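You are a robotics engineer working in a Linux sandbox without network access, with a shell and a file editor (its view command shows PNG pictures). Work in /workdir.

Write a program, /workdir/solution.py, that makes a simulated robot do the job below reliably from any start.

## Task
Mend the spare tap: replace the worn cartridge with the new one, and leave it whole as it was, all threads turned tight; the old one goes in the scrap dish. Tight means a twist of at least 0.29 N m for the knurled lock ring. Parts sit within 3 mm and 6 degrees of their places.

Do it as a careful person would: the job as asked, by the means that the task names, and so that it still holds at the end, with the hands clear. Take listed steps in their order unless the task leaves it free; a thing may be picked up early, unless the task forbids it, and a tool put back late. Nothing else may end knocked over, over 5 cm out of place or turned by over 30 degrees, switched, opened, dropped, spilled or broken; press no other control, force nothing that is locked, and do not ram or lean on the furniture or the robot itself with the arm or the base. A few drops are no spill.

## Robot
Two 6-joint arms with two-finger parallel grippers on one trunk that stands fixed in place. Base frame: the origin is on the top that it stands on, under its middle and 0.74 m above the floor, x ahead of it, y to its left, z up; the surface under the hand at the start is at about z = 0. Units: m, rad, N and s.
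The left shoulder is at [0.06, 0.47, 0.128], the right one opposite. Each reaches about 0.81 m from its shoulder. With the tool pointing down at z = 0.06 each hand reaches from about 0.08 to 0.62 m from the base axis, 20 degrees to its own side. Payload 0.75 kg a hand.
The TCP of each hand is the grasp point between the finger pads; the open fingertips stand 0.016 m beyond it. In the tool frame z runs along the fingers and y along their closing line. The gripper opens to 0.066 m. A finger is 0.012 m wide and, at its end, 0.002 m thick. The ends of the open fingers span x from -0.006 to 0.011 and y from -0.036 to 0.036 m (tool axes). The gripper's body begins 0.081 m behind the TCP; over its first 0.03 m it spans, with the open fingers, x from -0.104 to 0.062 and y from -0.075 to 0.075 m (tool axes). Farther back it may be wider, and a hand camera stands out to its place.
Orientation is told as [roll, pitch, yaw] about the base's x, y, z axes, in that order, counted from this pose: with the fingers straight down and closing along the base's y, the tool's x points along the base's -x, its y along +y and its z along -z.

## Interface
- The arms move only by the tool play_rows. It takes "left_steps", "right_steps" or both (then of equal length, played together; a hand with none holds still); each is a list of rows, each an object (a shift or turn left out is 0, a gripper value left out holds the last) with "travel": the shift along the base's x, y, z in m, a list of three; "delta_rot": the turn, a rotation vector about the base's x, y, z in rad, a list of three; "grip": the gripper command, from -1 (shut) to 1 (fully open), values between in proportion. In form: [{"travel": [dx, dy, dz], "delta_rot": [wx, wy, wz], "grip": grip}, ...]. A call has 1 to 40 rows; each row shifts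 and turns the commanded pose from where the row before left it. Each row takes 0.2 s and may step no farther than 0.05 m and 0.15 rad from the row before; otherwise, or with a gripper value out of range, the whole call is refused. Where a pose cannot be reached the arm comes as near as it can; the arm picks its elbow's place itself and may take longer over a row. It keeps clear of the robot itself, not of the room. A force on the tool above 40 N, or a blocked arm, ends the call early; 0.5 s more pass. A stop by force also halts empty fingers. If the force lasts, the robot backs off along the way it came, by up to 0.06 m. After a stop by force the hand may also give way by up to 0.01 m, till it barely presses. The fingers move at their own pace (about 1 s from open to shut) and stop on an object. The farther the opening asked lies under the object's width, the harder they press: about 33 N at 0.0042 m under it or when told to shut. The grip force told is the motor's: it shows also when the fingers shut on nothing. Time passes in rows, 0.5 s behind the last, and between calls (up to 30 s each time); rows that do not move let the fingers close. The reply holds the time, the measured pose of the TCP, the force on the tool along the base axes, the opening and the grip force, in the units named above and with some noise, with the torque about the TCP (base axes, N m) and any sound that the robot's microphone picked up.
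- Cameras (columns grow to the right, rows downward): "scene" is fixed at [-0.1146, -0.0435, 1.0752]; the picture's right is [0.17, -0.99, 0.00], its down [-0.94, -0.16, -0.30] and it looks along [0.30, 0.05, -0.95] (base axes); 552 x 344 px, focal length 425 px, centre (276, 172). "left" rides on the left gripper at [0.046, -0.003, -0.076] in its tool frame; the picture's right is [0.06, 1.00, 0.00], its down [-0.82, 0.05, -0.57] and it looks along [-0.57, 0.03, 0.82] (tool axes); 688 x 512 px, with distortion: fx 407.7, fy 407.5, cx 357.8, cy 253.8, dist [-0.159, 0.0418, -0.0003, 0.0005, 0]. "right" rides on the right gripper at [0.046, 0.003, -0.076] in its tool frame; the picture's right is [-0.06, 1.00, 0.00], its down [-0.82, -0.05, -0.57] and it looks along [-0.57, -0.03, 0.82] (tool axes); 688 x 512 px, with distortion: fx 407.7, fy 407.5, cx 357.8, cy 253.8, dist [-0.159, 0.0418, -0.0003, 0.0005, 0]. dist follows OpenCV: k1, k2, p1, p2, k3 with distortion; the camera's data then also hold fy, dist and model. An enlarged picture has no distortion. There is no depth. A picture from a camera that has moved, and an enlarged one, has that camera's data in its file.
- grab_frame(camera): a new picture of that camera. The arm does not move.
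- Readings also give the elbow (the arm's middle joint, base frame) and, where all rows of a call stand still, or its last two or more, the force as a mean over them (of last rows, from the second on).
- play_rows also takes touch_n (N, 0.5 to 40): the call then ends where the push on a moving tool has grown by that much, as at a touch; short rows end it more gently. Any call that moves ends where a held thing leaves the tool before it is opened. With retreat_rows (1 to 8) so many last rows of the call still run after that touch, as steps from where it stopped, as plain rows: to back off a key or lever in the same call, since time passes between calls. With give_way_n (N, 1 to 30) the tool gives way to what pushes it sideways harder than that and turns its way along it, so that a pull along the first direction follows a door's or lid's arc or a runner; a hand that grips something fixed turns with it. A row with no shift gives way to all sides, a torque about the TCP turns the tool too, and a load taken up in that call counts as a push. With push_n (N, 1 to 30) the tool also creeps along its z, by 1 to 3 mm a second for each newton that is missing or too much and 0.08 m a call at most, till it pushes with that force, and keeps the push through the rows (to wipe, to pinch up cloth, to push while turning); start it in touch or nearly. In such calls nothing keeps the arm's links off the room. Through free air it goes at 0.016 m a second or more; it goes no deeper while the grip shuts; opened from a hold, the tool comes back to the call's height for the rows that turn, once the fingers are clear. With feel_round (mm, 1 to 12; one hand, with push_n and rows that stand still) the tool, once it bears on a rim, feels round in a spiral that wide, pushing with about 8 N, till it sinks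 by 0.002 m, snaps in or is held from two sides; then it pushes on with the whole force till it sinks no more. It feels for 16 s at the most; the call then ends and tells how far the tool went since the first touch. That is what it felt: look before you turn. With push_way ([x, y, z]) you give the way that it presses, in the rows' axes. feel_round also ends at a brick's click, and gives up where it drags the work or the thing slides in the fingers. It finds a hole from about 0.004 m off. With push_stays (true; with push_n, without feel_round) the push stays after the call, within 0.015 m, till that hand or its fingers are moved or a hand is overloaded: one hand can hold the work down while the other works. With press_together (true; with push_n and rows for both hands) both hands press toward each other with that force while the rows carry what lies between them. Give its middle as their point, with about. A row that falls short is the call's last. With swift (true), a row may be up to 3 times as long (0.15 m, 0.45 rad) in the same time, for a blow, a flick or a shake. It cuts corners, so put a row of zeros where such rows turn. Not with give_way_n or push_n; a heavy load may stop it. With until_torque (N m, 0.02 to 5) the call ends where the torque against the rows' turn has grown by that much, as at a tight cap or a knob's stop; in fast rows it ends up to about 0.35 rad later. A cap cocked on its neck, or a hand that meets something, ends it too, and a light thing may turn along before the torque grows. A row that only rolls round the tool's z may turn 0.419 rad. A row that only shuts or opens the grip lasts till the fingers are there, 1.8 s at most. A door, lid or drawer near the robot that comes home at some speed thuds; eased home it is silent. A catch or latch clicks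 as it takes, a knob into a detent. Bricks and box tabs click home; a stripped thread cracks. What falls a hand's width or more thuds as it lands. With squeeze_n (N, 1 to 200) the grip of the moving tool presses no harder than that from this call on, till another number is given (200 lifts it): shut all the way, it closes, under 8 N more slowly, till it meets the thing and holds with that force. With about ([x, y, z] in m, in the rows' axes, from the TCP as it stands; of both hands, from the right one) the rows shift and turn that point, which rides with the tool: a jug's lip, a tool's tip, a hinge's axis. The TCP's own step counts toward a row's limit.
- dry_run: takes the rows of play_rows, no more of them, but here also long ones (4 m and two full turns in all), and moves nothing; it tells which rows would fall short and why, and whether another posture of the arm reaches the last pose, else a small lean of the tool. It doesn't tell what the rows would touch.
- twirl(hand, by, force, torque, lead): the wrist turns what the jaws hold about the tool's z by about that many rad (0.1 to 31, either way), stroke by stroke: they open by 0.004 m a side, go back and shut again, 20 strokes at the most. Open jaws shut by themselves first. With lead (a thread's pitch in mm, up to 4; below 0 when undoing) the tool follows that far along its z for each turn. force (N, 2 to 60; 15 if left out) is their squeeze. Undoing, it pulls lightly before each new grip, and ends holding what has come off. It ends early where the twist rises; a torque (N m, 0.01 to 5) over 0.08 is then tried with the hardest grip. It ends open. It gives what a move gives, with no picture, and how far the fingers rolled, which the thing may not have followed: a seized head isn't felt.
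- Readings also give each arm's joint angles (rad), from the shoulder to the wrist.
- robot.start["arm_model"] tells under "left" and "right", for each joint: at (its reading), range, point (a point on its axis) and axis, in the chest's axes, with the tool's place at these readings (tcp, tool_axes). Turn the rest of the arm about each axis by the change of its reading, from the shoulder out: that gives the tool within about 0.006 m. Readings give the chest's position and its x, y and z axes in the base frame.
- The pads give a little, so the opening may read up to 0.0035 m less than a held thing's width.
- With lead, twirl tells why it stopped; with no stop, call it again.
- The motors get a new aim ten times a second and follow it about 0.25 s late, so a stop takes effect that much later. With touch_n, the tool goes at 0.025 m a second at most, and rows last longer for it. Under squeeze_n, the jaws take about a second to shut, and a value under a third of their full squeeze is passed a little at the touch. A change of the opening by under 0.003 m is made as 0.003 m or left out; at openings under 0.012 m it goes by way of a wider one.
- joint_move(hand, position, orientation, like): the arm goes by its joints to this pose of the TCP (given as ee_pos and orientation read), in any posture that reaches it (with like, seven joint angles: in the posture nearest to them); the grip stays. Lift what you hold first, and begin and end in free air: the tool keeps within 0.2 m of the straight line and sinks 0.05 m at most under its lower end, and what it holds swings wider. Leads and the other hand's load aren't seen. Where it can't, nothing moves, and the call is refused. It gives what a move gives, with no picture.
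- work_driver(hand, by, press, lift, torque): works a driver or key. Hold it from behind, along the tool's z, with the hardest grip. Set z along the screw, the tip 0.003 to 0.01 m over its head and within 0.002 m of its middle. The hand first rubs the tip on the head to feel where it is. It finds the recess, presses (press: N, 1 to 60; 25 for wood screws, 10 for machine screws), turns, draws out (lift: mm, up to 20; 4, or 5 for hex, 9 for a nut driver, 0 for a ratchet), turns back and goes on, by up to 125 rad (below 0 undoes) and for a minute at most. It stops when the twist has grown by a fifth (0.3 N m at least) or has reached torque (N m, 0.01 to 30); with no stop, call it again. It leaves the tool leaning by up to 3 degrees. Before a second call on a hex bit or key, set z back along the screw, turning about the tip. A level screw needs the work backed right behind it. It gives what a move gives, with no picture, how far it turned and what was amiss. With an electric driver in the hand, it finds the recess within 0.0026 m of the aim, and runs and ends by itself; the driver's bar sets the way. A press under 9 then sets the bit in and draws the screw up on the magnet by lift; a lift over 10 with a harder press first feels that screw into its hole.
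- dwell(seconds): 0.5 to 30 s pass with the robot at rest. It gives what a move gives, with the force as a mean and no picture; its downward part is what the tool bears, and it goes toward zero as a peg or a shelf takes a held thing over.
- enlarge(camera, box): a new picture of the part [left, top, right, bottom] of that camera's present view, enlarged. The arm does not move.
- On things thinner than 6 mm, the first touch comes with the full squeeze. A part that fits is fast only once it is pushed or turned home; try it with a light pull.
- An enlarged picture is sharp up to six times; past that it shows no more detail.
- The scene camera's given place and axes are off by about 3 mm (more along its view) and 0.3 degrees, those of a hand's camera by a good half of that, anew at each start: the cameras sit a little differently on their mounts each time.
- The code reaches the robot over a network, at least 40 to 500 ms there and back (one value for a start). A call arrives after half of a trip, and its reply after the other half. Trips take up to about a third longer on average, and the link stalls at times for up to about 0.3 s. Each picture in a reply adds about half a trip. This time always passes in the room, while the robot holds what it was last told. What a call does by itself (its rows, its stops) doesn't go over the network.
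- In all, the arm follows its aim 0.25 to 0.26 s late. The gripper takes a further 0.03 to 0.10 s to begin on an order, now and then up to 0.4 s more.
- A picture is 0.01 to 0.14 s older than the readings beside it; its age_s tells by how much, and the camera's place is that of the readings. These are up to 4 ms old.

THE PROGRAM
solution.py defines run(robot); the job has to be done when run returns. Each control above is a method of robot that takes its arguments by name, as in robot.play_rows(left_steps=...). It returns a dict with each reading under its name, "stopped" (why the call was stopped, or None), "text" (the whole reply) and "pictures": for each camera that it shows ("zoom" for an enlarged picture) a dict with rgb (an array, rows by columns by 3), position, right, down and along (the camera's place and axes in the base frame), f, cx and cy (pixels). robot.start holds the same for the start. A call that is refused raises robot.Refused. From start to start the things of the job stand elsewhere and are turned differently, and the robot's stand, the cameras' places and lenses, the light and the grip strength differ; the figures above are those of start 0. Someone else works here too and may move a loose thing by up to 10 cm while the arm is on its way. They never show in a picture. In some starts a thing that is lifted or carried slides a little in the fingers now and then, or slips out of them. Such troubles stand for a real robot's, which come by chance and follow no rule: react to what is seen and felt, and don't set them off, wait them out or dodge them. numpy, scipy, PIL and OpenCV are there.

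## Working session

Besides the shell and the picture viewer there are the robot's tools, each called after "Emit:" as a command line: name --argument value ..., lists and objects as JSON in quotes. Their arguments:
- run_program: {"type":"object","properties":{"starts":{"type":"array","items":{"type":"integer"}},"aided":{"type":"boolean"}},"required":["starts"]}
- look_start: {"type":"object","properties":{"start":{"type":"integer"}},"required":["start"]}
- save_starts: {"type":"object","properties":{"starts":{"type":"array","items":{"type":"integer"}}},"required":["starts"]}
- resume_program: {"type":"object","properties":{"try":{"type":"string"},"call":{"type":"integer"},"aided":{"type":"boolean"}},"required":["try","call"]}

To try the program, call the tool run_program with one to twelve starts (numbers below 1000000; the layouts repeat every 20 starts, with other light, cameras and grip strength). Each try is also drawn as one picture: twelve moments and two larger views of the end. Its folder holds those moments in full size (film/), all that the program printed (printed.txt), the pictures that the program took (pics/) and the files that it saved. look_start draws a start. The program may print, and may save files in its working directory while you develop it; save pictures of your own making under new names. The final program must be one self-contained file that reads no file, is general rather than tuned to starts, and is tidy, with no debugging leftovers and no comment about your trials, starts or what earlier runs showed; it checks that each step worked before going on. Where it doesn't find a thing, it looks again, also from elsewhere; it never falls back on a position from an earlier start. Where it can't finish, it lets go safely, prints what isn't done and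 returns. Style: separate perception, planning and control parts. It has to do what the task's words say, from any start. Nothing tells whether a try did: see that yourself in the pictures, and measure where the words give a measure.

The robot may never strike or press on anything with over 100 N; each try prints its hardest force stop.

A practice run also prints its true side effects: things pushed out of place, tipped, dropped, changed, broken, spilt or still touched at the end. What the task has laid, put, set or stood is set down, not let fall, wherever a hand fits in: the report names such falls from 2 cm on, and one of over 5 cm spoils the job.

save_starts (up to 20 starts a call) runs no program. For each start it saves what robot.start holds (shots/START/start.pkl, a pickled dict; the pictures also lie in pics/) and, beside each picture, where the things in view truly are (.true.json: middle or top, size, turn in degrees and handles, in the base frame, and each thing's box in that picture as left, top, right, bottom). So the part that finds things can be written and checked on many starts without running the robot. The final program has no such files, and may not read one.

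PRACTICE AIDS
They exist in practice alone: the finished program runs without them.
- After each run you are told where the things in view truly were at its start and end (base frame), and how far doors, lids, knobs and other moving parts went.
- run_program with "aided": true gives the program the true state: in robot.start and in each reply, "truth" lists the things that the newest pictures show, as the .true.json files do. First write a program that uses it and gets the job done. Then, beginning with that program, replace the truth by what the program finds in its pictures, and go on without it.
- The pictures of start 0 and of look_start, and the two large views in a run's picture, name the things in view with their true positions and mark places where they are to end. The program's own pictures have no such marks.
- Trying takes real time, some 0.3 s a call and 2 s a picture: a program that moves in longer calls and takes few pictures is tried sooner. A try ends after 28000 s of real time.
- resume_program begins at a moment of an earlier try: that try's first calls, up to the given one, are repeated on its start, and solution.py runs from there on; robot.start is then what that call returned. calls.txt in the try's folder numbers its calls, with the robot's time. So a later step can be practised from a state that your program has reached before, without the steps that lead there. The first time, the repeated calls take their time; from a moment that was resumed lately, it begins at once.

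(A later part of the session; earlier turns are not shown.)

```bash
cd /workdir; cat src/22* src/23* src/30*
```

```text
class Solid:
    """A cylinder or a cut-off cone between two points, with one radius or two; all are given in mm."""

    def __init__(self, start, end, *radii):
        self.ends, self.radii = mm(start, end), mm(radii[0], radii[-1])
        self.length = np.linalg.norm(self.ends[1] - self.ends[0])
        self.axis = unit(self.ends[1] - self.ends[0])

    def split(self, vectors):
        """The vectors' lengths along the axis, and their parts across it."""
        along = vectors @ self.axis
        return along, vectors - np.multiply.outer(along, self.axis)

    def hides(self, points, eye, margin):
        (height, out), (rise, way) = self.split(points - self.ends[0]), self.split(eye - points + 1e-9)
        enter, leave = np.sort((np.array([[-margin], [self.length + margin]]) - height) / rise, axis=0).clip(0, 1)
        closest = np.clip(-(out * way).sum(1) / (way * way).sum(1), enter, leave)
        return (leave > enter) & (np.linalg.norm(out + closest[:, None] * way, axis=1) < self.radii.min() + margin)

    def flanks(self, eye):
        """The two lines along which its side turns away from eye."""
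        height, out = self.split(eye - self.ends[0])
        cosine = (self.radii[0] + (self.radii[1] - self.radii[0]) * height / self.length) / np.linalg.norm(out)
        normals = [turn(side * np.arccos(cosine) * self.axis) @ unit(out) for side in (1, -1) if abs(cosine) < 1]
        return [Edges.line(*self.ends + np.outer(self.radii, n), n, int(self.length * 400) + 1) for n in normals]

    def points(self, step):
        """Points that fill it, about step apart."""
        def shares(length):
            return np.linspace(0, 1, int(length / step) + 2)

        across = unit(np.cross(self.axis, (1.0, 0.01, 0.0)))
        spokes = [turn(2 * np.pi * share * self.axis) @ across for share in shares(2 * np.pi * self.radii.max())]
        disc = np.multiply.outer(shares(self.radii.max()), spokes).reshape(-1, 3)
        return np.vstack([self.ends[0] + share * self.length * self.axis + np.interp(share, (0, 1), self.radii) * disc
                          for share in shares(self.length)])


class Shape:
    """A thing's look in its own frame: z is its axis, the origin lies at its foot.

    Its solids hide what lies behind them. rims are circles (radius, height) and lines
    pairs of points that show as edges; low_rims show only from the side or from below.
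    dots are coloured spots, paint is a colour with points that have it, and lugs are
    more such points that tell the part from itself turned crosswise. period is the turn
    after which it looks the same, 0 for a round part. rests are the ways in which it lies
    still: its direction that then points down, and the lean from which it settles so.
    """

    def __init__(self, solids=(), rims=(), lines=(), low_rims=(), dots=None, paint=None, lugs=None, period=0.0,
                 rests=(((0, 0, -1), 0),)):
        self.solids, self.dots, self.paint, self.lugs, self.period = solids, dots or {}, paint, lugs, period
        self.downs, self.leeways = unit(np.array([down for down, _ in rests])), np.radians([lean for _, lean in rests])
        rims, self.low_rims = ([Edges.circle(radius, height, int(radius * 2400) + 12) for radius, height in circles]
                               for circles in (rims, low_rims))
        lines = [Edges.line(a, b, np.cross(b - a, (0.1, 0.2, 1)), int(np.linalg.norm(b - a) * 400) + 2) for a, b in lines]
        self.edges = Edges.join(rims + lines) if rims or lines else None
        self.points = np.vstack([solid.points(3 * MM) for solid in solids] + [line.points for line in lines])
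        self.corners = self.points[ConvexHull(self.points, qhull_options="Qt").vertices]
        self.middle = (self.points.min(0) + self.points.max(0)) * UP / 2

    def hides(self, points, pose, eye, margin=-0.3 * MM):
        """Which points lie in or behind the solids, grown by margin, when the shape is at pose."""
        back, blocked = pose.inverse(), np.zeros(len(points), bool)
        for solid in self.solids:
            blocked |= solid.hides(back.apply(points), back.apply(eye), margin)
        return blocked

    def edges_from(self, pose, eye):
        """The edges that face eye when the shape is at pose."""
        eye = pose.inverse().apply(eye)
        if unit(eye)[2] > 0.55:
            return self.edges[~self.hides(self.edges.points, ORIGIN, eye)]
        flanks = Edges.join([self.edges[:0]] + [flank for solid in self.solids for flank in solid.flanks(eye)])
        edges = Edges.join([flanks[~self.hides(2 * flanks.points - eye, ORIGIN, eye)], *self.low_rims, self.edges])
        edges = edges[~self.hides(edges.points, ORIGIN, eye)]
        sights = edges.points - eye
        sights *= np.linalg.norm(eye) / np.linalg.norm(sights, axis=1, keepdims=True)
        return edges[~np.tril(cdist(sights, sights) < 1.3 * MM, -1).any(1)]

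    def dots_from(self, picture, pose, others):
        """The dots, if they show."""
        top = pose.apply([2 * self.middle])
        if self.dots and unit(picture.pose.p - top) @ pose.R[:, 2] > 0.25 and picture.shows(picture.project(top)):
            return {} if covered(top, picture.pose.p, others) else self.dots
        return {}

    def seen(self, picture, pose, others):
        """The edges that show when the part is at pose among other (shape, pose) pairs."""
        edges = self.edges_from(pose, picture.pose.p)
        points = pose.apply(edges.points)
        return edges[picture.shows(picture.project(points)) & ~covered(points, picture.pose.p, others)]

    def has_colour(self, picture, places, axes):
        """The share of the paint's points that have its colour, for each of many places."""
        if self.paint is None:
            return np.ones(len(places))
        colour, points = self.paint
        pixels = picture.project(points @ axes.T + places[:, None])
        shown = picture.shows(pixels)
        return ((sample(picture.colour(colour), pixels) > 1) & shown).sum(1) / np.maximum(shown.sum(1), 1)

    def lugs_shown(self, picture, pose):
        """How many more of the lugs' points in sight have the paint's colour than not."""
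        points = pose.apply(self.lugs)
        pixels = picture.project(points)
        in_sight = picture.shows(pixels) & ~self.hides(points, pose, picture.pose.p, 0.0)
        return np.sign(sample(picture.colour(self.paint[0]), pixels) - 1) @ in_sight

    def nearest_rest(self, downs):
        """For each of its directions that might point down, the nearest rest and the angle to that."""
        if self.period < 2 * np.pi:
            downs = np.stack([np.hypot(downs[:, 0], downs[:, 1]), 0 * downs[:, 1], downs[:, 2]], 1)
        angles = np.arccos(np.clip(downs @ self.downs.T, -1, 1))
        return angles.argmin(1), angles.min(1)

    def on_ground(self, axes):
        """Its pose with these axes when it touches the level 0 with its middle over the origin."""
        return Pose(np.r_[-(axes @ self.middle)[:2], -(self.corners @ axes[2]).min()], axes)


def covered(points, eye, things, margin=-0.3 * MM):
    """Which points lie in or behind any of the things (shape, pose)."""
    return np.any([shape.hides(points, pose, eye, margin) for shape, pose in things] + [points[:, 0] > np.inf], axis=0)


@dataclass
class Sighting:
    """Where a part was seen, how much of what should show of it was found, and how many full views that makes."""
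    pose: Pose = None
    share: float = 0.0
    views: float = 0.0

    def merit(self, views):
        return self.share * min(self.views / views, 1.0)


DOT_WEIGHT = 6


def match_shape(picture, shape, pose, others, reach):
    """A shape's points that are found in a picture, their pixels and normals, and how many should have been."""
    edges = shape.seen(picture, pose, others)
    found, pixels, normals = edges.placed(pose).match(picture, picture.rgb, reach, 10)
    points, expected = edges.points[found], len(edges)
    for colour, spot in shape.dots_from(picture, pose, others).items():
        misses = np.linalg.norm(picture.dots(colour) - picture.project(pose.apply(spot)), axis=1)
        expected += 2 * DOT_WEIGHT
        if len(misses) and misses.min() < 2 * reach:
            points = np.vstack([points] + 2 * DOT_WEIGHT * [spot])
            pixels = np.vstack([pixels] + 2 * DOT_WEIGHT * [picture.dots(colour)[misses.argmin()]])
            normals = np.vstack([normals] + DOT_WEIGHT * [np.eye(2)])
    return points, pixels, normals, expected


def refine_shape(pictures, shape, pose, freedoms, others, reaches=(10, 6, 3, 2, 2)):
    """Moves a shape by its freedoms (twists, each one standard deviation long) till it fits the pictures."""
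    x = np.zeros(len(freedoms))
    for reach in reaches:
        matches = [match_shape(picture, shape, pose.moved(x @ freedoms), others, reach) for picture in pictures]
        expected = sum(match[-1] for match in matches)
        if expected < 15:
            return Sighting(pose)

        def residual(step):
            place = pose.moved(step @ freedoms)
            return np.concatenate([((picture.project(place.apply(points)) - pixels) * normals).sum(1)
                                   for picture, (points, pixels, normals, _) in zip(pictures, matches)])

        x, _ = robust_fit(residual, x, np.eye(len(x)), reach / 3)
    place = pose.moved(x @ freedoms)
    coloured = max(shape.has_colour(picture, place.p[None], place.R)[0] for picture in pictures) > 0.3
    views = sum(match[-1] / len(shape.edges_from(place, picture.pose.p)) for picture, match in zip(pictures, matches))
    return Sighting(place, coloured * (abs(residual(x)) < 1.0).sum() / expected, views)


def score_places(picture, shape, places, axes, blur):
    """How well the shape's edges follow those of the picture, for each of many nearby places."""
    middle = Pose(places.mean(0), axes)
    edges = shape.edges_from(middle, picture.pose.p)[::2]
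    pixels = picture.project(edges.points @ axes.T + places[:, None])
    edges = edges.placed(middle)
    x, y = picture.normals(edges.points, edges.tangents, edges.outward)[1].T
    grain, shown = sample(picture.grain(blur), pixels), picture.shows(pixels)
    scores = ((grain[..., 0] * (x * x - y * y) + grain[..., 1] * 2 * x * y) * shown).sum(1)
    scores /= np.maximum(shown.sum(1), 0.75 * len(edges))
    for colour, spot in shape.dots_from(picture, middle, []).items():
        misses = np.linalg.norm(picture.project(axes @ spot + places)[:, None] - picture.dots(colour), axis=2)
        scores += 0.3 * np.exp(-0.5 * (misses.min(1, initial=1e3) / (3 * blur)) ** 2)
    return scores


def likely_poses(picture, shape, guesses, step, count):
    """The poses that suit a picture best, from guesses: pairs of axes and of places about step apart."""
    ranked = []
    for axes, places in guesses:
        places = places[picture.shows(picture.project(places), -60, masked=False)]
        places = places[shape.has_colour(picture, places, axes) > 0.25]
        if len(places):
            blur = 0.5 * step * picture.focal[0] / np.linalg.norm(places.mean(0) - picture.pose.p)
            scores = score_places(picture, shape, places, axes, int(np.clip(round(blur), 1, 8)))
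            ranked += [(scores[i], Pose(places[i], axes)) for i in np.argsort(-scores)[:max(4 * 5 // len(guesses), 1)][:4]]
    return [pose for _, pose in sorted(ranked, key=lambda entry: -entry[0])[:count]]


def best_fit(pictures, shape, poses, freedoms, others, views=0.5):
    """The best sighting that any of the poses leads to, where so many full views of the part are asked for."""
    fits = [refine_shape(pictures, shape, pose, freedoms, others) for pose in poses]
    best = max(fits, key=lambda fit: fit.merit(views), default=Sighting())
    if shape.lugs is not None and best.share:
        crosswise = best.pose @ upright((0, 0, 0), np.pi / 2)
        if sum(shape.lugs_shown(picture, crosswise) - shape.lugs_shown(picture, best.pose) for picture in pictures) > 0:
            return refine_shape(pictures, shape, crosswise, freedoms, others, (6, 3, 2, 2))
    return best


def lattice(reach, step):
    """Level shifts on a square grid."""
    ticks = np.arange(-round(reach / step), round(reach / step) + 1) * step
    return np.stack(np.meshgrid(ticks, ticks, [0.0]), -1).reshape(-1, 3)


def spins(period, step):
    """Turns about the upright, a step apart, that fill a period."""
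    return [turn(angle * UP) for angle in np.arange(0, period - 1e-6 if period else step, step)]


def lying_poses(picture, shape, down, around, reach, others):
    """Likely poses of a part that lies with its direction down on the ground, within reach of a place."""
    tiles = [around * [1, 1, 0] + tile + lattice(48 * MM, 4 * MM) for tile in lattice(reach, 100 * MM)]
    for tile in tiles:
        tile[:, 2] = ground_under(tile)
    tiles = [tile[~covered(tile + shape.middle, picture.pose.p, others) & (surroundings(tile) == 0)] for tile in tiles]
    lying = shape.on_ground(Rotation.align_vectors([-UP], [down])[0].as_matrix())
    turns = spins(shape.period if abs(down[2]) == 1 else 2 * np.pi, 12 * DEG)
    guesses = [(spin @ lying.R, tile + spin @ lying.p) for spin in turns for tile in tiles]
    return likely_poses(picture, shape, guesses, 4 * MM, 8)


def threaded_poses(picture, shape, foot):
    """Likely poses of a part that is caught on an upright pin, anywhere from foot to 45 mm above it."""
    middles = np.vstack([foot + shape.middle + rise * UP + lattice(6 * MM, 3 * MM) for rise in np.arange(0, 46, 4) * MM])
    leans = [turn(lean) for lean in lattice(24 * DEG, 12 * DEG) if np.linalg.norm(lean) < 28 * DEG]
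    guesses = [(lean @ spin, middles - lean @ shape.middle) for lean in leans for spin in spins(shape.period, 12 * DEG)]
    return likely_poses(picture, shape, guesses, 3 * MM, 8)


STANDING = np.diag([3 * MM, 3 * MM, 0.3 * MM, 0.3 * DEG, 0.3 * DEG, 5 * DEG])
LOOSE = np.diag([3 * MM, 3 * MM, 2 * MM, 4 * DEG, 4 * DEG, 5 * DEG])
HANGING = np.diag([0.3 * MM, 0.5 * MM, 2 * MM, 0.5 * DEG, 2 * DEG, 2 * DEG])    # in the tool's axes, about the pads


def find_near(picture, shape, guess, others):
    """The sighting of a part that lies within a few millimetres of guess."""
    turns = np.arange(-10, 11, 5) * DEG if shape.period else [0.0]
    guesses = [(guess.turned(angle).R, guess.p + lattice(6 * MM, 1.5 * MM)) for angle in turns]
    return best_fit([picture], shape, likely_poses(picture, shape, guesses, 1.5 * MM, 8), STANDING, others)


def find_standing(picture, shape, around, reach, others):
    """The sighting of a part that stands on its foot within reach of a place."""
    poses = lying_poses(picture, shape, -UP, around, reach, others)
    return best_fit([picture], shape, poses, STANDING * [1, 1, 5, 1, 1, 2], others)


def find_fallen(pictures, shape, poses, seat, others):
    """The sighting of a part that may lie in any way; adds the newest picture's likely poses to poses."""
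    picture = pictures[-1]
    for down in shape.downs:
        poses += lying_poses(picture, shape, down, picture.pose.apply(150 * MM * UP), 200 * MM, others)
    poses += threaded_poses(picture, shape, seat)
    return best_fit(pictures, shape, poses, LOOSE, others, 1.7)


def find_held(picture, shape, tool, hold, others):
    """The sighting of a part that was taken at hold in the tool's frame and may have slid since."""
    pads = tool @ upright(PINCH * UP)
    freedoms = HANGING @ np.kron(np.eye(2), tool.R.T)
    freedoms[:, :3] += np.cross(freedoms[:, 3:], (tool @ hold).p - pads.p)
    best = refine_shape([picture], shape, tool @ hold, freedoms, others, (8, 5, 3, 2, 2))
    if best.share < 0.7:
        slides = mm(*itertools.product((-1, 0, 1), [0], range(-3, 13))) @ tool.R.T
        swung = [pads @ Pose(np.zeros(3), turn((0, angle, 0))) @ hold.shifted(-PINCH * UP)
                 for angle in np.arange(-30, 31, 3) * DEG]
        poses = likely_poses(picture, shape, [(pose.R, pose.p + slides) for pose in swung], 2 * MM, 8)
        slid = best_fit([picture], shape, poses, freedoms, others)
        if slid.share > best.share + 0.1:
            return slid
    return best


def lathe(*outline):
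    """The solids of a turned body, from points (radius, height) of its outline in mm."""
    return [Solid((0, 0, low), (0, 0, high), r, s) for (r, low), (s, high) in zip(outline, outline[1:]) if high > low]


def ring_of(radius, height):
    return Edges.circle(radius * MM, height * MM, 8).points


def square(half, height, gap=0.0):
    """The four sides of a level square, each short of the corners by gap."""
    return [mm((half, gap - half, height), (half, half - gap, height)) @ spin.T for spin in spins(2 * np.pi, np.pi / 2)]


def cartridge_shape(**colours):
    lug = mm((17.6, -3, 29), (20.4, -3, 29), (20.4, 3, 29), (17.6, 3, 29))
    lugs = [lug[i:i + 2] @ turn(side * np.pi / 2 * UP).T for i in range(3) for side in (1, -1)]
    return Shape(lathe((17.5, 0), (17.5, 34.2), (10.6, 34.2), (10.6, 54.4), (5, 54.4), (5, 74.7)),
                 mm((17.5, 34.2), (10.6, 54.4), (17.5, 0), (10.7, 35)),
                 square(5, 74.7) + [mm((x, y, 55), (x, y, 74.7)) for x in (-5, 5) for y in (-5, 5)] + lugs,
                 period=np.pi, rests=((FOOT, 12), (SIDE, 15)), **colours)


FOOT, SIDE, HEAD = (0, 0, -1), (1, 0, 0), (0, 0, 1)
HANDLE_SHAPE = Shape(lathe((22, 0), (22, 10), (20.5, 19.5), (18.3, 23.3))
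                     + [Solid((-21, y, 17.5), (-88.5, y, 28.3), 4.2, 3.3) for y in (-6.3, 0, 6.3)], mm((18.3, 23.3)),
                     [mm((-22, y, 21.6), (-86, y, 31.6)) for y in (-8, 8)] + [mm((-88.2, -8, 31.6), (-88.2, 8, 31.6))],
                     mm((21.3, 0.5)), dots={"red": mm(-6.2, 4, 24.8), "blue": mm(-6.2, -4, 24.8)}, period=2 * np.pi,
                     rests=((FOOT, 38), ((-0.13, 0.95, 0.29), 16), ((-0.13, -0.95, 0.29), 16), (HEAD, 30)))
DOME_SHAPE = Shape(lathe((29.6, 0), (29.6, 37.1), (27, 40)), mm((27, 40), (9, 40), (29.6, 37.1)),
                   low_rims=mm((29.6, 0), (26, 0)), paint=("grey", ring_of(18, 30)),
                   rests=((FOOT, 30), (SIDE, 18), (HEAD, 25)))
LOCK_SHAPE = Shape(lathe((26, 0), (26, 19.5), (24.85, 21)), mm((24.85, 21), (11.2, 21), (26, -0.3)),
                   low_rims=mm((23.8, 0)), paint=("yellow", ring_of(22, 12)), rests=((FOOT, 40), (SIDE, 8), (HEAD, 35)))
LIMIT_SHAPE = Shape(lathe((16, 0), (16, 9)), mm((15.85, 9), (11.8, 9), (16.1, 0.2)), low_rims=mm((11.8, 0)),
                    paint=("red", ring_of(13.8, 6)), rests=((FOOT, 45), (SIDE, 1)))
WASHER_SHAPE = Shape(lathe((18.5, 0), (18.5, 5)), mm((18.5, 5), (11.8, 5), (18.6, 0)), low_rims=mm((11.8, 0)),
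                     paint=("grey", ring_of(15, 4)), rests=((FOOT, 45),))
WORN_SHAPE = cartridge_shape(paint=("olive", ring_of(14, 30)))
NEW_SHAPE = cartridge_shape(paint=("blue", ring_of(14, 30)),
                            lugs=mm(*itertools.product((-2, 0, 2), (-19.7, -19, 19, 19.7), [28.5])))
DISH_SHAPE = Shape([Solid((0, 0, 0), (0, 0, 3), 40)], lines=square(47.6, 25, 10) + square(45.5, 24.4, 10),
                   paint=("yellow", ring_of(30, 4)), period=np.pi / 2)
TAP_SHAPE = Shape(lathe((31, 16), (31, 108.5), (23, 108.5), (23, 119.5))
                  + [Solid((13, -95, 66), (13, 95, 66), 22), Solid((0, 0, 38), (-38, -168, 38), 13)]
                  + [Solid((13, y, 66), (56, y, 66), 21) for y in (-75, 75)]
                  + [Solid((56, y, 66), (64, y, 66), 30) for y in (-75, 75)])
WALL_SHAPE = Shape([Solid((67.3, -109.5, 106), (67.3, 109.5, 106), 2.7)])
PEG_SHAPE = Shape([Solid((0, 0, 9), (0, 0, 28), 9), Solid((0, -18, 13), (0, 18, 13), 4.5)])
PEGS = mm((45, 215, 0), (45, 285, 0))


class Calibration:
    """Where a tool truly is in the bench frame, from its joint readings.

    A Kalman filter over joint offsets, joint flex, the bench's place, the tool's
    offset and the stand's place on the board; each picture of the bench updates it.
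    """
    FLEX, BENCH, TOOL, STAND = slice(6, 9), slice(9, 15), slice(15, 18), slice(18, 21)
    SPREAD = np.r_[[0.035] * 6, [0.03] * 3, [0.008] * 3, [0.006] * 3, [0.001] * 3, 0.002, 0.002, 0.01]
    WANDER = np.r_[[0.006] * 3, [0.012] * 3]    # of the bench's place, per metre of travel
    JITTER = np.r_[[0.0003] * 3, [0.001] * 3]
    CREEP = np.array([0.0004, 0.0004, 0.001])

    def __init__(self, chain, bench):
        self.chain, self.to_bench = chain, bench.inverse()
        self.state = np.zeros(len(self.SPREAD))
        self.covariance = np.diag(self.SPREAD ** 2)
        self.seen_from = None

    @property
    def stand(self):
        return stand_pose(self.state[self.STAND])

    def true_pose(self, q, state=None):
        state = self.state if state is None else state
        upper, fore = levers(q)
        shoulder, elbow, wrist = state[self.FLEX] * [upper + fore - 0.4, fore - 0.25, upper - 0.1]
        pose = self.to_bench @ self.chain.forward(q + state[:6] + [0, shoulder, elbow, 0, wrist, 0])[0]
        return pose.shifted(pose.R @ state[self.TOOL]).moved(state[self.BENCH])

    def joints_for(self, goal, q):
        """The joint readings near q at which the tool truly is at goal, or None.

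        Where the first joint would swing too far, the tool leans a little instead.
        """
        weights = np.array([1, 1, 1, 0.005, 0.005, 0.005])
        for _ in range(40):
            error = self.true_pose(q).twist_to(goal)
            jacobian = np.kron(np.eye(2), self.to_bench.R) @ self.chain.forward(q)[1]
            step = np.linalg.solve(jacobian.T @ jacobian + 1e-7 * np.eye(6), jacobian.T @ error)
            room = SWING_LIMIT - 0.002 - q[0]
            if step[0] > room:
                rest = weights * (error - room * jacobian[:, 0])
                step = np.r_[room, np.linalg.lstsq(weights[:, None] * jacobian[:, 1:], rest, rcond=None)[0]]
            q = q + step / max(1.0, abs(step).max() / 0.3)
            if abs(step).max() < 1e-4:
                inside = (q > self.chain.limits[:, 0] + 0.03) & (q < self.chain.limits[:, 1] - 0.03)
                return q if inside.all() and np.linalg.norm(error[3:]) < 0.3 else None
        return None

    def expect(self, q, mount, doubt):
        """The camera's expected pose, the Jacobian of a camera fit by the state, and the state's covariance."""
        camera = self.true_pose(q) @ mount
        steps = np.eye(len(self.state))
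        jacobian = np.array([camera.twist_to(self.true_pose(q, self.state + 1e-5 * s) @ mount) for s in steps]).T / 1e-5
        way = 0.0 if self.seen_from is None else np.linalg.norm(camera.p - self.seen_from)
        covariance = self.covariance.copy()
        covariance[self.BENCH, self.BENCH] += np.diag((self.WANDER * min(way, 0.15)) ** 2 + (doubt * self.JITTER) ** 2)
        covariance[self.STAND, self.STAND] += np.diag((doubt * self.CREEP) ** 2)
        return camera, np.vstack([jacobian, steps[self.STAND]]), covariance

    def update(self, picture, q, mount, things):
        """Fits the picture to the bench and learns from it; tells whether it fitted.

        A picture that does not fit is tried again on the notion that board or stand were pushed.
        """
        for doubt, least in ((1, 0.55), (20, 0.65)):
            camera, jacobian, covariance = self.expect(q, mount, doubt)
            spread = jacobian @ covariance @ jacobian.T
            fit = fit_camera(picture.at(camera), self.state[self.STAND], spread, things)
            if fit.inliers >= 25 and fit.share >= least:
                break
        else:
            return False
        gain = covariance @ jacobian.T @ np.linalg.inv(spread)
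        after = np.linalg.inv(np.linalg.inv(spread) + fit.information)
        self.covariance = covariance - gain @ (spread - after) @ gain.T
        self.state = self.state + gain @ fit.change
        left = (self.true_pose(q) @ mount).twist_to(camera.moved(fit.change[:6]))
        self.state[self.BENCH] += np.linalg.solve(jacobian[:6, self.BENCH], left)
        self.seen_from = camera.p
        return True
```

```bash
cd /workdir; cat src/35*
```

```text
# =============================================================================
# Planning
# =============================================================================

def across(height, width, step=15 * DEG, first=0.0):
    """Pinches across a part's axis: the pads' frame on the part, and what the gripper reads there."""
    return [(Pose(height * UP, spin @ turn(first * UP) @ FINGERS_DOWN), width) for spin in spins(2 * np.pi, step)]


@dataclass(frozen=True, eq=False)
class Part:
    """A thing of the job and how it is handled."""
    name: str
    shape: Shape
    seat: float = 0.0       # the height of its foot in the tap
    entry: float = 0.0      # the height of its foot at which it may first catch on the tap
    hold: float = 0.0       # how far over its foot the TCP takes it
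    width: float = 0.0      # what the gripper reads on it
    opening: float = 0.0    # with which the fingers come down over it
    facing: float = 0.0     # the tool's yaw against its own
    facet: float = 15 * DEG    # the turn from one such grip to the next
    squeeze: float = 200    # N; a hard grip on the thrust ring would pinch the cartridge too
    pinches: tuple = ()     # where else it can be taken when it has fallen

    def __repr__(self):
        return self.name


LEVER = Pose(mm(-38, 0, 20.2), turn((0, 9 * DEG, 0)) @ FINGERS_DOWN)
LEVER_PINCHES = [(LEVER @ Pose(np.zeros(3), turn((quarter * np.pi / 2, 0, 0))), width)
                 for quarter, width in enumerate(mm(19, 6, 19, 6))]
CARTRIDGE = dict(facing=np.pi / 2, facet=np.pi / 2, pinches=(*across(*mm(16, 33)), *across(*mm(46, 19))))

HANDLE = Part("handle", HANDLE_SHAPE, *mm(152, 170, 22, 43, 66), facing=-20 * DEG,
              pinches=(*across(*mm(7, 43)), *LEVER_PINCHES))
DOME = Part("cover dome", DOME_SHAPE, *mm(109, 139, 36, 56.2, 66), pinches=(*across(*mm(17, 56.2)),))
LIMIT = Part("heat limit ring", LIMIT_SHAPE, *mm(134, 150, 17.5, 30, 48))
LOCK = Part("lock ring", LOCK_SHAPE, *mm(113, 136, 20, 49.5, 66))
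WASHER = Part("thrust ring", WASHER_SHAPE, *mm(126, 150, 15.5, 36, 52), squeeze=12)
WORN = Part("worn cartridge", WORN_SHAPE, *mm(91, 126, 74.5, 9, 40), **CARTRIDGE)
NEW = Part("new cartridge", NEW_SHAPE, *mm(91, 126, 74.5, 9, 40), **CARTRIDGE)
DISH = Part("scrap dish", DISH_SHAPE)

# What covers the cartridge, from the top down, and where each part waits meanwhile.
RESTS = {HANDLE: mm(-15, 165, 9), DOME: mm(-35, 235, 9), LIMIT: mm(45, 215, 18),
         LOCK: mm(-45, 303, 9), WASHER: mm(45, 285, 18)}
SPARE_SPOTS = mm(*itertools.product(range(-80, 56, 27), range(150, 301, 25), [9]))
SNAPS = {DOME: mm(36, 40), HANDLE: mm(14, 23)}    # the opening with which the fingertips press them home, and where

DISH_FLOOR = 4 * MM
THREAD_PITCH, THREAD_LENGTH = 2 * MM, 6 * MM
STROKE_FROM, STROKE = -145 * DEG, 225 * DEG
SLOW_ROLL = 0.1    # rad a row
FREE, SEATED = 0.16, 0.23    # N m as read: a little and well over what the free thread takes
TIGHT = 0.42       # N m as read: 0.29, the wrist's own friction and a margin


def on_tap(place):
    return place.p[2] > 60 * MM and np.linalg.norm(place.p[:2]) < 35 * MM


def on_peg(place):
    return np.linalg.norm((PEGS - place.p)[:, :2], axis=1).min() < 8 * MM


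def stands(place):
    return place.tilt < 5 * DEG


def is_at(part, place, target, loose):
    """Whether a part stands at its target, or up to loose above it."""
    miss = place.p - target.p
    miss[2] -= np.clip(miss[2], 0, loose)
    turned = wrap(place.yaw - target.yaw, part.shape.period) if part.shape.period else 0.0
    return stands(place) and np.linalg.norm(miss) < 3.5 * MM and abs(turned) < 6 * DEG


def lookouts(hand):
    """Poses from which a hand's camera sees its side of the bench, from the board's end inward, and the rest."""
    spots = [(20, 325, 190), (0, 220, 210), (0, 110, 215), (-50, 170, 200), (-30, 270, 170), (110, 400, 170)]
    return [tool_pose(mm(x, hand.sign * y, z), hand.facing) for x, y, z in spots]


def box_points(ranges, step):
    ticks = [np.linspace(low, high, int((high - low) / step) + 2) for low, high in ranges]
    return np.stack(np.meshgrid(*ticks), -1).reshape(-1, 3)


def finger_cuts(depths):
    return np.stack([np.interp(depths, FINGER_CUTS[:, 0], column) for column in FINGER_CUTS.T[1:]], -1)


@functools.cache
def hand_points(opening):
    """Points that fill the hand in the tool's frame, with a margin round its body."""
    depths = np.linspace(FINGER_CUTS[0, 0], FINGER_REACH, 20)
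    finger = np.vstack([box_points((cut[:2], cut[2:] + opening / 2, (z, z)), 6 * MM)
                        for z, cut in zip(depths, finger_cuts(depths))])
    return np.vstack([finger, finger * [1, -1, 1], *(box_points(box + mm(-5, 5), 8 * MM) for box in HAND_BOXES)])


# The tool's axes for leans of up to 60 degrees, and how far each of them leans.
LEAN_ANGLES = np.array([lean for lean in lattice(60 * DEG, 5 * DEG) if np.linalg.norm(lean) < 61 * DEG])
LEANS = np.array([turn(lean) @ FINGERS_DOWN for lean in LEAN_ANGLES])
STAGE = 200    # the cost of each quarter turn that a part still needs; a degree of lean costs about 1
USUAL = 25     # the cost under which a grip is one of those that the job is done with


@functools.cache
def hand_levels(opening):
    """The height of the hand's lowest point over the TCP, for each of the leans."""
    return (hand_points(opening) @ LEANS[:, 2].T).min(0)


@dataclass(frozen=True, eq=False)
class Grip:
    """How a part is held: its pose in the tool's frame, the gripper's reading, and the opening that frees it."""
    part: Part
    hold: Pose
    width: float
    opening: float
    oddness: float = 0.0    # the cost of its being unlike the usual grip

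    def tool_for(self, place):
        return place @ self.hold.inverse()

    def fits(self):
        """Whether the pads are the first to meet the part."""
        x, y, z = self.hold.apply(self.part.shape.points).T
        low, high, inner, _ = finger_cuts(z).T
        between = (z < FINGER_REACH + 2 * MM) & (x > low - 2 * MM) & (x < high + 2 * MM)
        return z.min() > -60 * MM and (abs(y) - inner)[between].max() < self.width / 2 + 2.5 * MM

    def ways_down(self):
        """For each lean of the tool, the cost of leaving the part on level ground so, and its fall."""
        shape, ups = self.part.shape, LEANS[:, 2]
        falls = np.maximum((self.hold.apply(shape.corners) @ ups.T).min(0) - hand_levels(self.opening) - MM, 0)
        rests, misses = shape.nearest_rest(-ups @ self.hold.R)
        risks = misses / shape.leeways[rests]
        costs = (STAGE * np.round(1 + shape.downs[rests, 2]) + 40 * risks ** 2 + 3 * falls / MM
                 + 0.5 * np.linalg.norm(LEAN_ANGLES, axis=1) / DEG)
        return np.where((risks < 1) & (falls < 8 * MM), costs, 9 * STAGE), falls

    def good_ways_down(self, stages):
        """A few unlike ways down for each of the best stages: their cost, the part's axes and its fall."""
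        (costs, falls), chosen = self.ways_down(), []
        for i in np.argsort(costs)[:np.sum(costs // STAGE < min(costs.min() // STAGE + stages, 3))]:
            alike = [j for j in chosen if costs[j] // STAGE == costs[i] // STAGE]
            if len(alike) < 4 and all(np.linalg.norm(LEAN_ANGLES[i] - LEAN_ANGLES[j]) > 9 * DEG for j in alike):
                chosen.append(i)
        return [(costs[i], LEANS[i] @ self.hold.R, falls[i]) for i in chosen]

    def cost(self):
        return self.oddness + self.ways_down()[0].min() if self.fits() else np.inf


@functools.cache
def grips_of(part):
    """Every pinch of a part, with the fingers coming from all round, wide open or narrowly."""
    usual, grips = across(part.hold - PINCH, part.width, part.facet, part.facing), []
    for index, (pads, width) in enumerate((*usual, *part.pinches)):
        if index < len(usual):
            opening, oddness = part.opening, 0.15 * abs(wrap(pads.yaw - part.facing, part.shape.period or 1e-9)) / DEG
        else:
            opening, oddness = min(width + 22 * MM, FULL_OPENING), USUAL
        for pitch in np.arange(0, 360, 10) * DEG:
            tool = pads @ Pose(np.zeros(3), turn((0, pitch, 0))) @ upright(-PINCH * UP)
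            grips.append(Grip(part, tool.inverse(), width, opening, oddness))
            if opening > width + 18 * MM:
                grips.append(Grip(part, tool.inverse(), width, width + 13 * MM, oddness + 10))
    return grips


def settled(shape, pose):
    """The pose into which a part that is let go on the board tips."""
    rest = shape.downs[shape.nearest_rest(-pose.R[2:])[0][0]]
    if shape.period < 2 * np.pi:
        rest = turn(np.arctan2(-pose.R[2, 1], -pose.R[2, 0]) * UP) @ rest
    axes = Rotation.align_vectors([-UP], [pose.R @ rest])[0].as_matrix() @ pose.R
    return shape.on_ground(axes).shifted(np.r_[pose.apply(shape.middle)[:2], BOARD_TOP])


class Relief:
    """A map of how high things reach over the bench."""
    CELL, CORNER, SIZE = 2 * MM, mm(-400, -700), np.array([400, 700])

    def __init__(self, heights):
        self.heights = np.float32(heights)

    @classmethod
    @functools.cache
    def bare(cls):
        places = cls.CORNER + cls.CELL * np.moveaxis(np.indices(cls.SIZE), 0, -1)
        return cls(np.maximum(ground_under(places), surroundings(places)))

    def cells(self, points):
        return tuple(np.clip(np.round((points[:, :2] - self.CORNER) / self.CELL), 0, self.SIZE - 1).astype(int).T)

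    def grown(self, margin):
        return Relief(cv2.dilate(self.heights, np.ones(2 * [2 * round(margin / self.CELL) + 1])))

    def including(self, things, margin=CELL):
        """The map with the things (shape, pose) on it, each grown sideways by margin."""
        added = Relief(np.zeros(self.SIZE))
        for shape, pose in things:
            points = pose.apply(shape.points)
            np.maximum.at(added.heights, self.cells(points), np.float32(points[:, 2]))
        return Relief(np.maximum(self.heights, added.grown(margin).heights))

    def depth(self, points):
        """How far the points would have to rise to be clear."""
        return (self.heights[self.cells(points)] - points[:, 2]).max()


class Planner:
    """Chooses grips, places and ways that keep clear of all that is on the bench.

    A part that is lost may lie anywhere or be caught on the tap, so the ways then run higher.
    """
    CLEARANCE, LOWEST_WAY, GRAZE = 9 * MM, 49 * MM, 1.5 * MM
    NUDGE = 100 * MM    # how far someone may have moved a loose thing

    def __init__(self, fixtures, places, lost, mishaps):
        self.places, self.mishaps, self.verdicts = places, mishaps, {}
        self.fixed = Relief.bare().including(fixtures)
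        loose = [(part.shape, place) for part, place in places.items() if not on_tap(place)]
        loose += [(part.shape, upright((part.seat + 15 * MM) * UP)) for part in lost]
        heights = self.relief().grown(14 * MM).including(loose, self.NUDGE).heights
        self.airspace = Relief(np.maximum(heights, self.LOWEST_WAY * (2 if lost else 1)) + self.CLEARANCE)

    def relief(self, but=None):
        return self.fixed.including([(part.shape, place) for part, place in self.places.items() if part is not but])

    def lack(self, tool, grip=None):
        """How far a tool's pose lies under the free air, for the hand and what it may hold."""
        body = [hand_points(FULL_OPENING), hand_points(FULL_OPENING / 2), hand_points(0.0)]
        if grip:
            body.append(grip.hold.apply(grip.part.shape.points))
        return self.airspace.depth(tool.apply(np.vstack(body)))

    def above(self, tool, grip=None):
        return tool.shifted(max(self.lack(tool, grip), 0) * UP)

    def way_out(self, tool):
        """Poses from a tool's pose back along its fingers into the free air."""
        way = [tool]
        while (lack := self.lack(way[-1])) > 0.5 * MM:
            way.append(way[-1].shifted(-min(lack, 15 * MM) * tool.R[:, 2]))
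        return way

    def route(self, hand, goal):
        """Waypoints through the free air to goal."""
        start = hand.pose
        poses = [self.above(hand.between(start, goal, share), hand.grip) for share in np.linspace(0, 1, 25)]
        heights, corners = np.array([pose.p[2] for pose in poses]), [0]
        while (i := corners[-1]) < len(poses) - 1:
            corners.append(max(j for j in range(i + 1, len(poses))
                               if (np.linspace(heights[i], heights[j], j - i + 1) > heights[i:j + 1] - 2 * MM).all()))
        waypoints = [start]
        for pose in (poses[i] for i in corners):
            if min(np.linalg.norm(pose.twist_to(end) * [1, 1, 1, 0.1, 0.1, 0.1]) for end in (waypoints[-1], goal)) > 4 * MM:
                waypoints.append(pose)
        return waypoints[1:] + [goal]

    def allows(self, hand, grip, place, relief):
        """Whether the hand can take or leave a part at a place with a grip."""
        tool, body = grip.tool_for(place), hand_points(grip.opening)
        if relief.depth(tool.apply(body)) > self.GRAZE or not hand.can_be_at(tool):
            return False
        way = self.way_out(tool)
        return (all(relief.depth(pose.apply(body)) < self.GRAZE for pose in way)
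                and hand.reaches(*self.route(hand, way[-1]), tool, tool.raised_to(way[-1].p[2])))

    def awkwardness(self, hand, tool):
        """The cost of a tool's pose: for its lean, its yaw, and for things going wrong there again."""
        misses = [np.linalg.norm(tool.twist_to(mishap) * [1, 1, 0.3, 0.07, 0.07, 0.07]) for mishap in self.mishaps]
        return ((0.7 * (np.pi - tool.tilt) + 0.1 * abs(wrap(tool.yaw - hand.facing))) / DEG
                + 60 * max(sum(miss < 30 * MM for miss in misses) - 1, 0))

    def grips(self, hand, part, place, dearest=3 * STAGE):
        """The grips with which a part can be taken from a place, first those that bring it nearest to upright."""
        options, relief = [], self.relief(but=part)
        for grip in grips_of(part):
            down = grip.hold.R @ -place.R[2]
            if down[2] > np.cos(55 * DEG) and down @ GAZE > STEEP and grip.cost < dearest:
                options.append((grip.cost + self.awkwardness(hand, grip.tool_for(place)), grip))
        options.sort(key=lambda option: option[0])
        return (grip for cost, grip in options if cost < dearest and self.allows(hand, grip, place, relief))

    def leads_on(self, hand, grip):
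        """Whether the hand has room to leave a part in the best way that a grip offers."""
        key = hand, grip.width, *np.round(grip.hold.R[:, 2], 1)
        if key not in self.verdicts:
            self.verdicts[key] = grip.cost < USUAL or any(self.spare_poses(hand, grip, ORIGIN, stages=1))
        return self.verdicts[key]

    def best_grip(self, hand, part, place):
        """The grip to take a part with, or None."""
        possible = []
        for grip in itertools.islice(self.grips(hand, part, place), 12):
            if self.leads_on(hand, grip):
                return grip
            possible.append(grip)
        return next(iter(possible), None)

    def placing(self, hand, wanted):
        """The pose in which to leave what a hand holds: the wanted one if that can be, else a spare one."""
        grip, relief = hand.grip, self.relief()
        period = grip.part.shape.period
        first = 0.0 if period else hand.facing - grip.tool_for(wanted).yaw
        targets = [wanted.turned(first + angle) for angle in np.arange(0, 2 * np.pi - 1e-6, period or 15 * DEG)]
        loose = [(part.shape, place) for part, place in self.places.items() if not on_tap(place)]
        room = Relief.bare().including(loose, 6 * MM)
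        for target in sorted(targets, key=lambda pose: self.awkwardness(hand, grip.tool_for(pose))):
            if (grip.tool_for(target).tilt > 155 * DEG and room.depth(target.apply(grip.part.shape.points)) < self.GRAZE
                    and self.allows(hand, grip, target, relief)):
                return target
        targets = []
        for stage, target in itertools.islice(self.spare_poses(hand, grip, wanted, stages=3), 50):
            regrips = self.grips(hand, grip.part, settled(grip.part.shape, target), STAGE * stage or USUAL)
            if any(self.leads_on(hand, regrip) for regrip in itertools.islice(regrips, 12)):
                return target
            targets.append(target)
        if not targets:
            raise Failure(f"there is no room to set the {grip.part} down")
        return targets[0]

    def spare_options(self, hand, grip, near, stages):
        """Poses on the board for a part in a grip, the best first, with the quarter turns left and the hand's yaw."""
        shape, here, options = grip.part.shape, hand.pose, []
        waiting = [part for part in RESTS if part is not grip.part and on_tap(self.places.get(part, ORIGIN))]
        kept_free = Relief.bare().including([(part.shape, upright(RESTS[part])) for part in waiting], 15 * MM)
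        for (cost, axes, fall), yaw in itertools.product(grip.good_ways_down(stages), range(0, 360, 30)):
            pose = shape.on_ground(turn(yaw * DEG * UP) @ axes).shifted(fall * UP)
            tool = grip.tool_for(pose)
            effort = cost + 0.3 * self.awkwardness(hand, tool) + 3 * np.linalg.norm(here.twist_to(tool)[3:])
            for spot in SPARE_SPOTS * [1, hand.sign, 1]:
                way = np.linalg.norm(spot - near.p) + 0.3 * np.linalg.norm(spot - here.p)
                in_the_way = kept_free.depth(pose.apply(shape.corners) + spot) > self.GRAZE
                options.append((effort + way / (10 * MM) + 20 * in_the_way, cost // STAGE, yaw, pose.shifted(spot)))
        return [option[1:] for option in sorted(options, key=lambda option: option[0])]

    def spare_poses(self, hand, grip, near, stages):
        """Those of the spare options for which there is room, a few for each yaw."""
        shape, relief, found = grip.part.shape, self.relief(but=grip.part), collections.Counter()
        room = relief.grown(10 * MM)
        for stage, yaw, target in self.spare_options(hand, grip, near, stages):
            if (found[stage, yaw] < 3 and room.depth(target.apply(shape.points)) < self.GRAZE
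                    and room.depth(settled(shape, target).apply(shape.points)) < self.GRAZE
                    and self.allows(hand, grip, target, relief)):
                found[stage, yaw] += 1
                yield stage, target
```

```bash
cd /workdir; cat src/40* src/41*
```

```text
# =============================================================================
# Control
# =============================================================================

JOINTS = [0, 1, 3, 4, 5, 6]
STIFFNESS = np.array([150.0, 300.0, 300.0, 40.0, 70.0, 20.0])    # N m / rad
SWING_LIMIT = 1.338    # past this angle of the first joint the arm meets the robot's body
ELBOW_ROOM = 85 * MM    # how far the left elbow may stand out past its shoulder, toward the room's wall


class Chain:
    """An arm's kinematics as the robot reckons them."""

    def __init__(self, start, side):
        model = start["arm_model"][side]
        chest = Pose(np.array(start["chest position"]), np.array(start["chest axes"], float).T)
        self.at = np.array(model["at"])[JOINTS]
        self.limits = np.array(model["range"])[JOINTS]
        self.points = chest.apply(np.array(model["point"])[JOINTS])
        self.axes = unit(np.array(model["axis"])[JOINTS] @ chest.R.T)
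        u, _, vt = np.linalg.svd(np.array(model["tool_axes"]).T)
        self.tool = chest @ Pose(np.array(model["tcp"]), u @ vt)

    def forward(self, q):
        """The tool's pose and its Jacobian."""
        link, points, axes = Pose(np.zeros(3), np.eye(3)), [], []
        for point, axis, angle in zip(self.points, self.axes, q - self.at):
            points.append(link.apply(point))
            axes.append(link.R @ axis)
            rotation = turn(axis * angle)
            link = link @ Pose(point - rotation @ point, rotation)
        pose = link @ self.tool
        return pose, np.hstack([np.cross(axes, pose.p - np.array(points)), axes]).T


def levers(q):
    """How far the upper arm and the forearm each reach out level."""
    return 0.3 * np.sin(q[1]) + 0.06 * np.cos(q[1]), 0.3 * np.sin(q[1] + q[2])


class Link:
    """The calls to the robot, its latest readings and the sounds that it has heard."""

    def __init__(self, robot):
        self.robot = robot
        self.state = dict(robot.start)
        self.sounds = ""
        self.side = None    # of the arm that moved last

    def call(self, name, **arguments):
        try:
            reply = getattr(self.robot, name)(**arguments)
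        except self.robot.Refused as refusal:
            raise Setback(f"the robot refuses: {refusal}") from refusal
        self.state.update(reply)
        self.sounds += f" {reply.get('heard') or ''}"
        return reply

    def picture(self, camera):
        return Picture(self.call("grab_frame", camera=camera)["pictures"][camera])


class Arm:
    """Moves one arm along paths of joint readings, making up for sag and friction joint by joint."""

    def __init__(self, link, side):
        self.link, self.side = link, side
        self.chain = Chain(link.state, side)
        self.aim = self.pose
        self.bias = np.zeros(6)
        self.stopped = self.adrift = False

    def reading(self, name):
        return self.link.state[f"{self.side}_{name}"]

    @property
    def pose(self):
        axes = Rotation.from_euler("xyz", self.reading("orientation")).as_matrix() @ FINGERS_DOWN
        return Pose(np.array(self.reading("ee_pos")), axes)

    @property
    def q(self):
        """The joint angles, sharpened by the finer reading of the tool's place."""
        q = np.array(self.reading("joint angles"))[JOINTS]
        pose, jacobian = self.chain.forward(q)
        weights = np.array([5.0, 5.0, 5.0, 1.0, 1.0, 1.0])
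        system = np.vstack([jacobian * weights[:, None], np.eye(6)])
        return q + np.linalg.lstsq(system, np.r_[pose.twist_to(self.pose) * weights, np.zeros(6)], rcond=None)[0]

    @property
    def opening(self):
        return self.reading("gripper_width")

    @property
    def twist(self):
        """The torque on the tool about the upright, counter-clockwise from above."""
        return self.reading("ft_torque")[2]

    def is_easy(self, q):
        """Whether the elbow keeps off the room's wall, and the wrist is not so straight that it would whirl."""
        return (self.side == "right" or -levers(q)[0] * np.sin(q[0]) < ELBOW_ROOM) and q[4] > 12 * DEG

    def lead(self, q, way):
        """How far the aim must lie beyond q for joints that move in the given ways (-1 to 1)."""
        upper, fore = levers(q)
        sag = np.array([0, -0.062 * upper - 0.045 * fore, -0.028 * fore, 0, 0, 0])
        friction = np.array([0.002, 0.005 + 0.03 * (upper + fore), 0.0075, 0.003, 0.0043, 0.002])
        return sag + friction * way + self.bias

    def rows_through(self, aims):
        """The rows that send the motors through the given joint aims."""
        rows = []
        for q in aims:
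            pose = self.chain.forward(np.r_[min(q[0], SWING_LIMIT), q[1:]])[0]
            twist = self.aim.twist_to(pose)
            stride = 0.049 if q[0] < SWING_LIMIT - 0.007 else 0.013
            parts = int(max(np.linalg.norm(twist[:3]) / stride, np.linalg.norm(twist[3:]) / 0.149)) + 1
            rows += parts * [{"travel": list(twist[:3] / parts), "delta_rot": list(twist[3:] / parts)}]
            self.aim = pose
        return rows

    def grip_rows(self, opening):
        """The rows that take all strain off the arm and then work the fingers."""
        if opening is None or abs(opening - self.opening) < 2 * MM:
            return []
        q = self.q
        return self.rows_through([q + self.lead(q, 0)]) + [{"grip": 2 * opening / FULL_OPENING - 1}]

    def play(self, rows, **options):
        self.link.side = self.side
        for first in range(0, len(rows), 40):
            reply = self.link.call("play_rows", **{f"{self.side}_steps": rows[first:first + 40]}, **options)
            self.stopped = bool(reply["stopped"]) or "out of reach" in reply["text"]
            if self.stopped:
                self.aim, self.adrift = self.chain.forward(self.q + self.lead(self.q, 0))[0], True
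                break

    def jump(self, pose):
        """Goes by the joints through free air to a pose of the robot's frame."""
        angles = Rotation.from_matrix(pose.R @ FINGERS_DOWN).as_euler("xyz")
        self.link.call("joint_move", hand=self.side, position=list(pose.p), orientation=list(angles),
                       like=self.reading("joint angles"))
        self.aim, self.adrift = pose, False

    def regain_aim(self):
        """After a stop the commanded pose is known only roughly; in free air this sets it anew."""
        if self.adrift:
            q = self.q + self.lead(self.q, 0)
            with contextlib.suppress(Setback):
                self.jump(self.chain.forward(np.r_[min(q[0], SWING_LIMIT), q[1:]])[0])

    def shut(self, squeeze):
        self.play(self.grip_rows(0.0), squeeze_n=squeeze)

    def follow(self, path, opening=None, free=True, push=None, **options):
        """Sets the opening and goes along a path. In free air it learns its bias; push is a force to end with."""
        previous, way, aims = self.q, np.zeros(6), []
        for q in path:
            change = q - previous
            way = np.clip(way * (way * change > 0) + change / 0.002, -1, 1)
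            if not aims:
                aims.append(previous + self.lead(previous, way))
            aims.append(q + self.lead(q, way))
            previous = q
        if push is None:
            aims += [aims[-1], previous + self.lead(previous, 0)]
        else:
            torques = self.chain.forward(previous)[1][:3].T @ push
            pressing = previous + self.lead(previous, np.clip(torques / 0.5, -1, 1)) + torques / STIFFNESS
            aims += list(np.linspace(aims[-1], pressing, int(np.linalg.norm(push) / 4) + 2)[1:]) + [pressing]
        self.play(self.grip_rows(opening) + self.rows_through(aims), **options)
        if free and not self.adrift:
            miss = previous - self.q
            self.bias += np.where(abs(miss) > 0.008, 0.8, 0.4) * miss * abs(way)

    def roll(self, angle, step=0.4, opening=None, **options):
        """Sets the opening and turns the wrist alone, counter-clockwise from above."""
        rows = self.grip_rows(opening)
        count, axis = int(abs(angle) / step) + 1, -self.aim.R[:, 2]
        self.aim = self.aim.moved(np.r_[np.zeros(3), axis * angle])
        self.play(rows + count * [{"delta_rot": list(axis * angle / count)}], **options)


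def eased(length, speed, last):
    """The shares of a way at which rows end, so that they shrink from speed to last."""
    shares, done = [], 0.0
    while done < length or not shares:
        done = min(length, done + min(speed, max(0.55 * (length - done), last)))
        shares.append(done / length if length else 1.0)
    return shares


class Hand:
    """An arm with its camera, worked in true poses of the bench frame."""

    def __init__(self, arm, bench):
        self.arm = arm
        self.calibration = Calibration(arm.chain, bench)
        self.sign = 1 if arm.side == "left" else -1
        self.facing = -self.sign * np.pi / 2    # the yaw at which its camera looks at the tap
        self.mount = None
        self.fitted = False
        self.grip = None    # on the part that it carries

    @property
    def pose(self):
        return self.calibration.true_pose(self.arm.q)

    def unwound(self, pose):
        """A pose's yaw, counted from the middle of the wrist's range."""
        return wrap(pose.yaw + self.sign * 65 * DEG)

    def between(self, start, goal, share):
        turning = self.unwound(goal) - self.unwound(start)
        return start.moved(start.twist_to(goal.turned(-turning)) * share).turned(turning * share)

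    def path(self, goals, speed):
        """Joint readings along straight lines through the goals, slowing at each; None if out of reach."""
        start, q, path = self.pose, self.arm.q, []
        for goal in goals:
            turning = self.unwound(goal) - self.unwound(start)
            turning = abs(turning) + np.linalg.norm(start.twist_to(goal.turned(-turning))[3:])
            length = max(np.linalg.norm(goal.p - start.p), turning * max(speed / 0.14, 0.08))
            for share in eased(length, speed, 1.2 * MM if goal is goals[-1] else 8 * MM):
                q = self.calibration.joints_for(self.between(start, goal, share), q)
                if q is None:
                    return None
                path.append(q)
            start = goal
        return path

    def can_be_at(self, pose):
        """Whether a pose is within reach at all; a quick check."""
        q = self.arm.q
        for share in (0.5, 1.0):
            q = None if q is None else self.calibration.joints_for(self.between(self.pose, pose, share), q)
        if q is None or not self.arm.is_easy(q):
            return False
        return np.linalg.norm(self.calibration.true_pose(q).twist_to(pose)[3:]) < 6 * DEG

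    def reaches(self, *goals):
        """Whether the way through the goals can be gone in easy postures."""
        path = self.path(goals, 0.1)
        return path is not None and all(map(self.arm.is_easy, path[len(path) // 8:]))

    def move(self, *goals, speed=35 * MM, **options):
        """Goes through the goals at speed, which is the way of one row."""
        path = self.path(goals, speed)
        if path is None:
            raise Setback(f"the {self.arm.side} arm cannot reach a pose")
        self.arm.follow(path, **options)
        if self.arm.stopped:
            raise Setback(f"the {self.arm.side} hand was stopped on its way")

    def settle(self, goal, within=1.2 * MM):
        """Goes to goal through free air and corrects till the tool is there."""
        for _ in range(3):
            error = self.pose.twist_to(goal)
            if np.linalg.norm(error[:3] * [1, 1, 0.6]) < within and np.linalg.norm(error[3:]) < 1.5 * DEG:
                return
            self.move(goal, speed=10 * MM)

    def lower(self, goal, wriggles):
        """Goes straight down to goal in short steps, wriggling past what catches; gives the way that is left."""
        give = (self.arm.chain.forward(self.arm.q)[1][2] ** 2 / STIFFNESS).sum()
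        step, wriggles = np.clip(12 * give, 5 * MM, 10 * MM), list(wriggles)
        while True:
            height = self.pose.p[2]
            aim = goal.raised_to(max(goal.p[2], height - step))
            self.move(aim, speed=4 * MM, free=False)
            left, stalled = self.pose.p[2] - goal.p[2], self.pose.p[2] > height - 1.5 * MM
            if (aim.p[2] <= goal.p[2] and left < 3 * MM) or (stalled and not wriggles):
                return left
            if stalled:
                aim, size = goal.raised_to(self.pose.p[2] - 3 * MM), wriggles.pop(0)
                round_it = [aim.shifted(shift).turned(shift[0] / (30 * MM)) for shift in Edges.circle(size, 0, 8).points]
                self.move(*round_it, aim, free=False)

    def look(self, things):
        """Takes a picture, brings the calibration up to date, and gives the picture at its true pose."""
        picture = self.arm.link.picture(self.arm.side)
        mount = self.arm.pose.inverse() @ picture.pose
        if self.mount is None and self.arm.opening > FULL_OPENING - 2 * MM:
            self.mount = fit_mount(picture.at(mount), self.arm.opening)
        mount = self.mount or mount
        picture.mask = finger_mask(picture.at(mount), self.arm.opening)
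        self.fitted = -self.pose.R[2] @ GAZE > STEEP - 0.05 and self.calibration.update(picture, self.arm.q, mount, things)
        return picture.at(self.pose @ mount)
```

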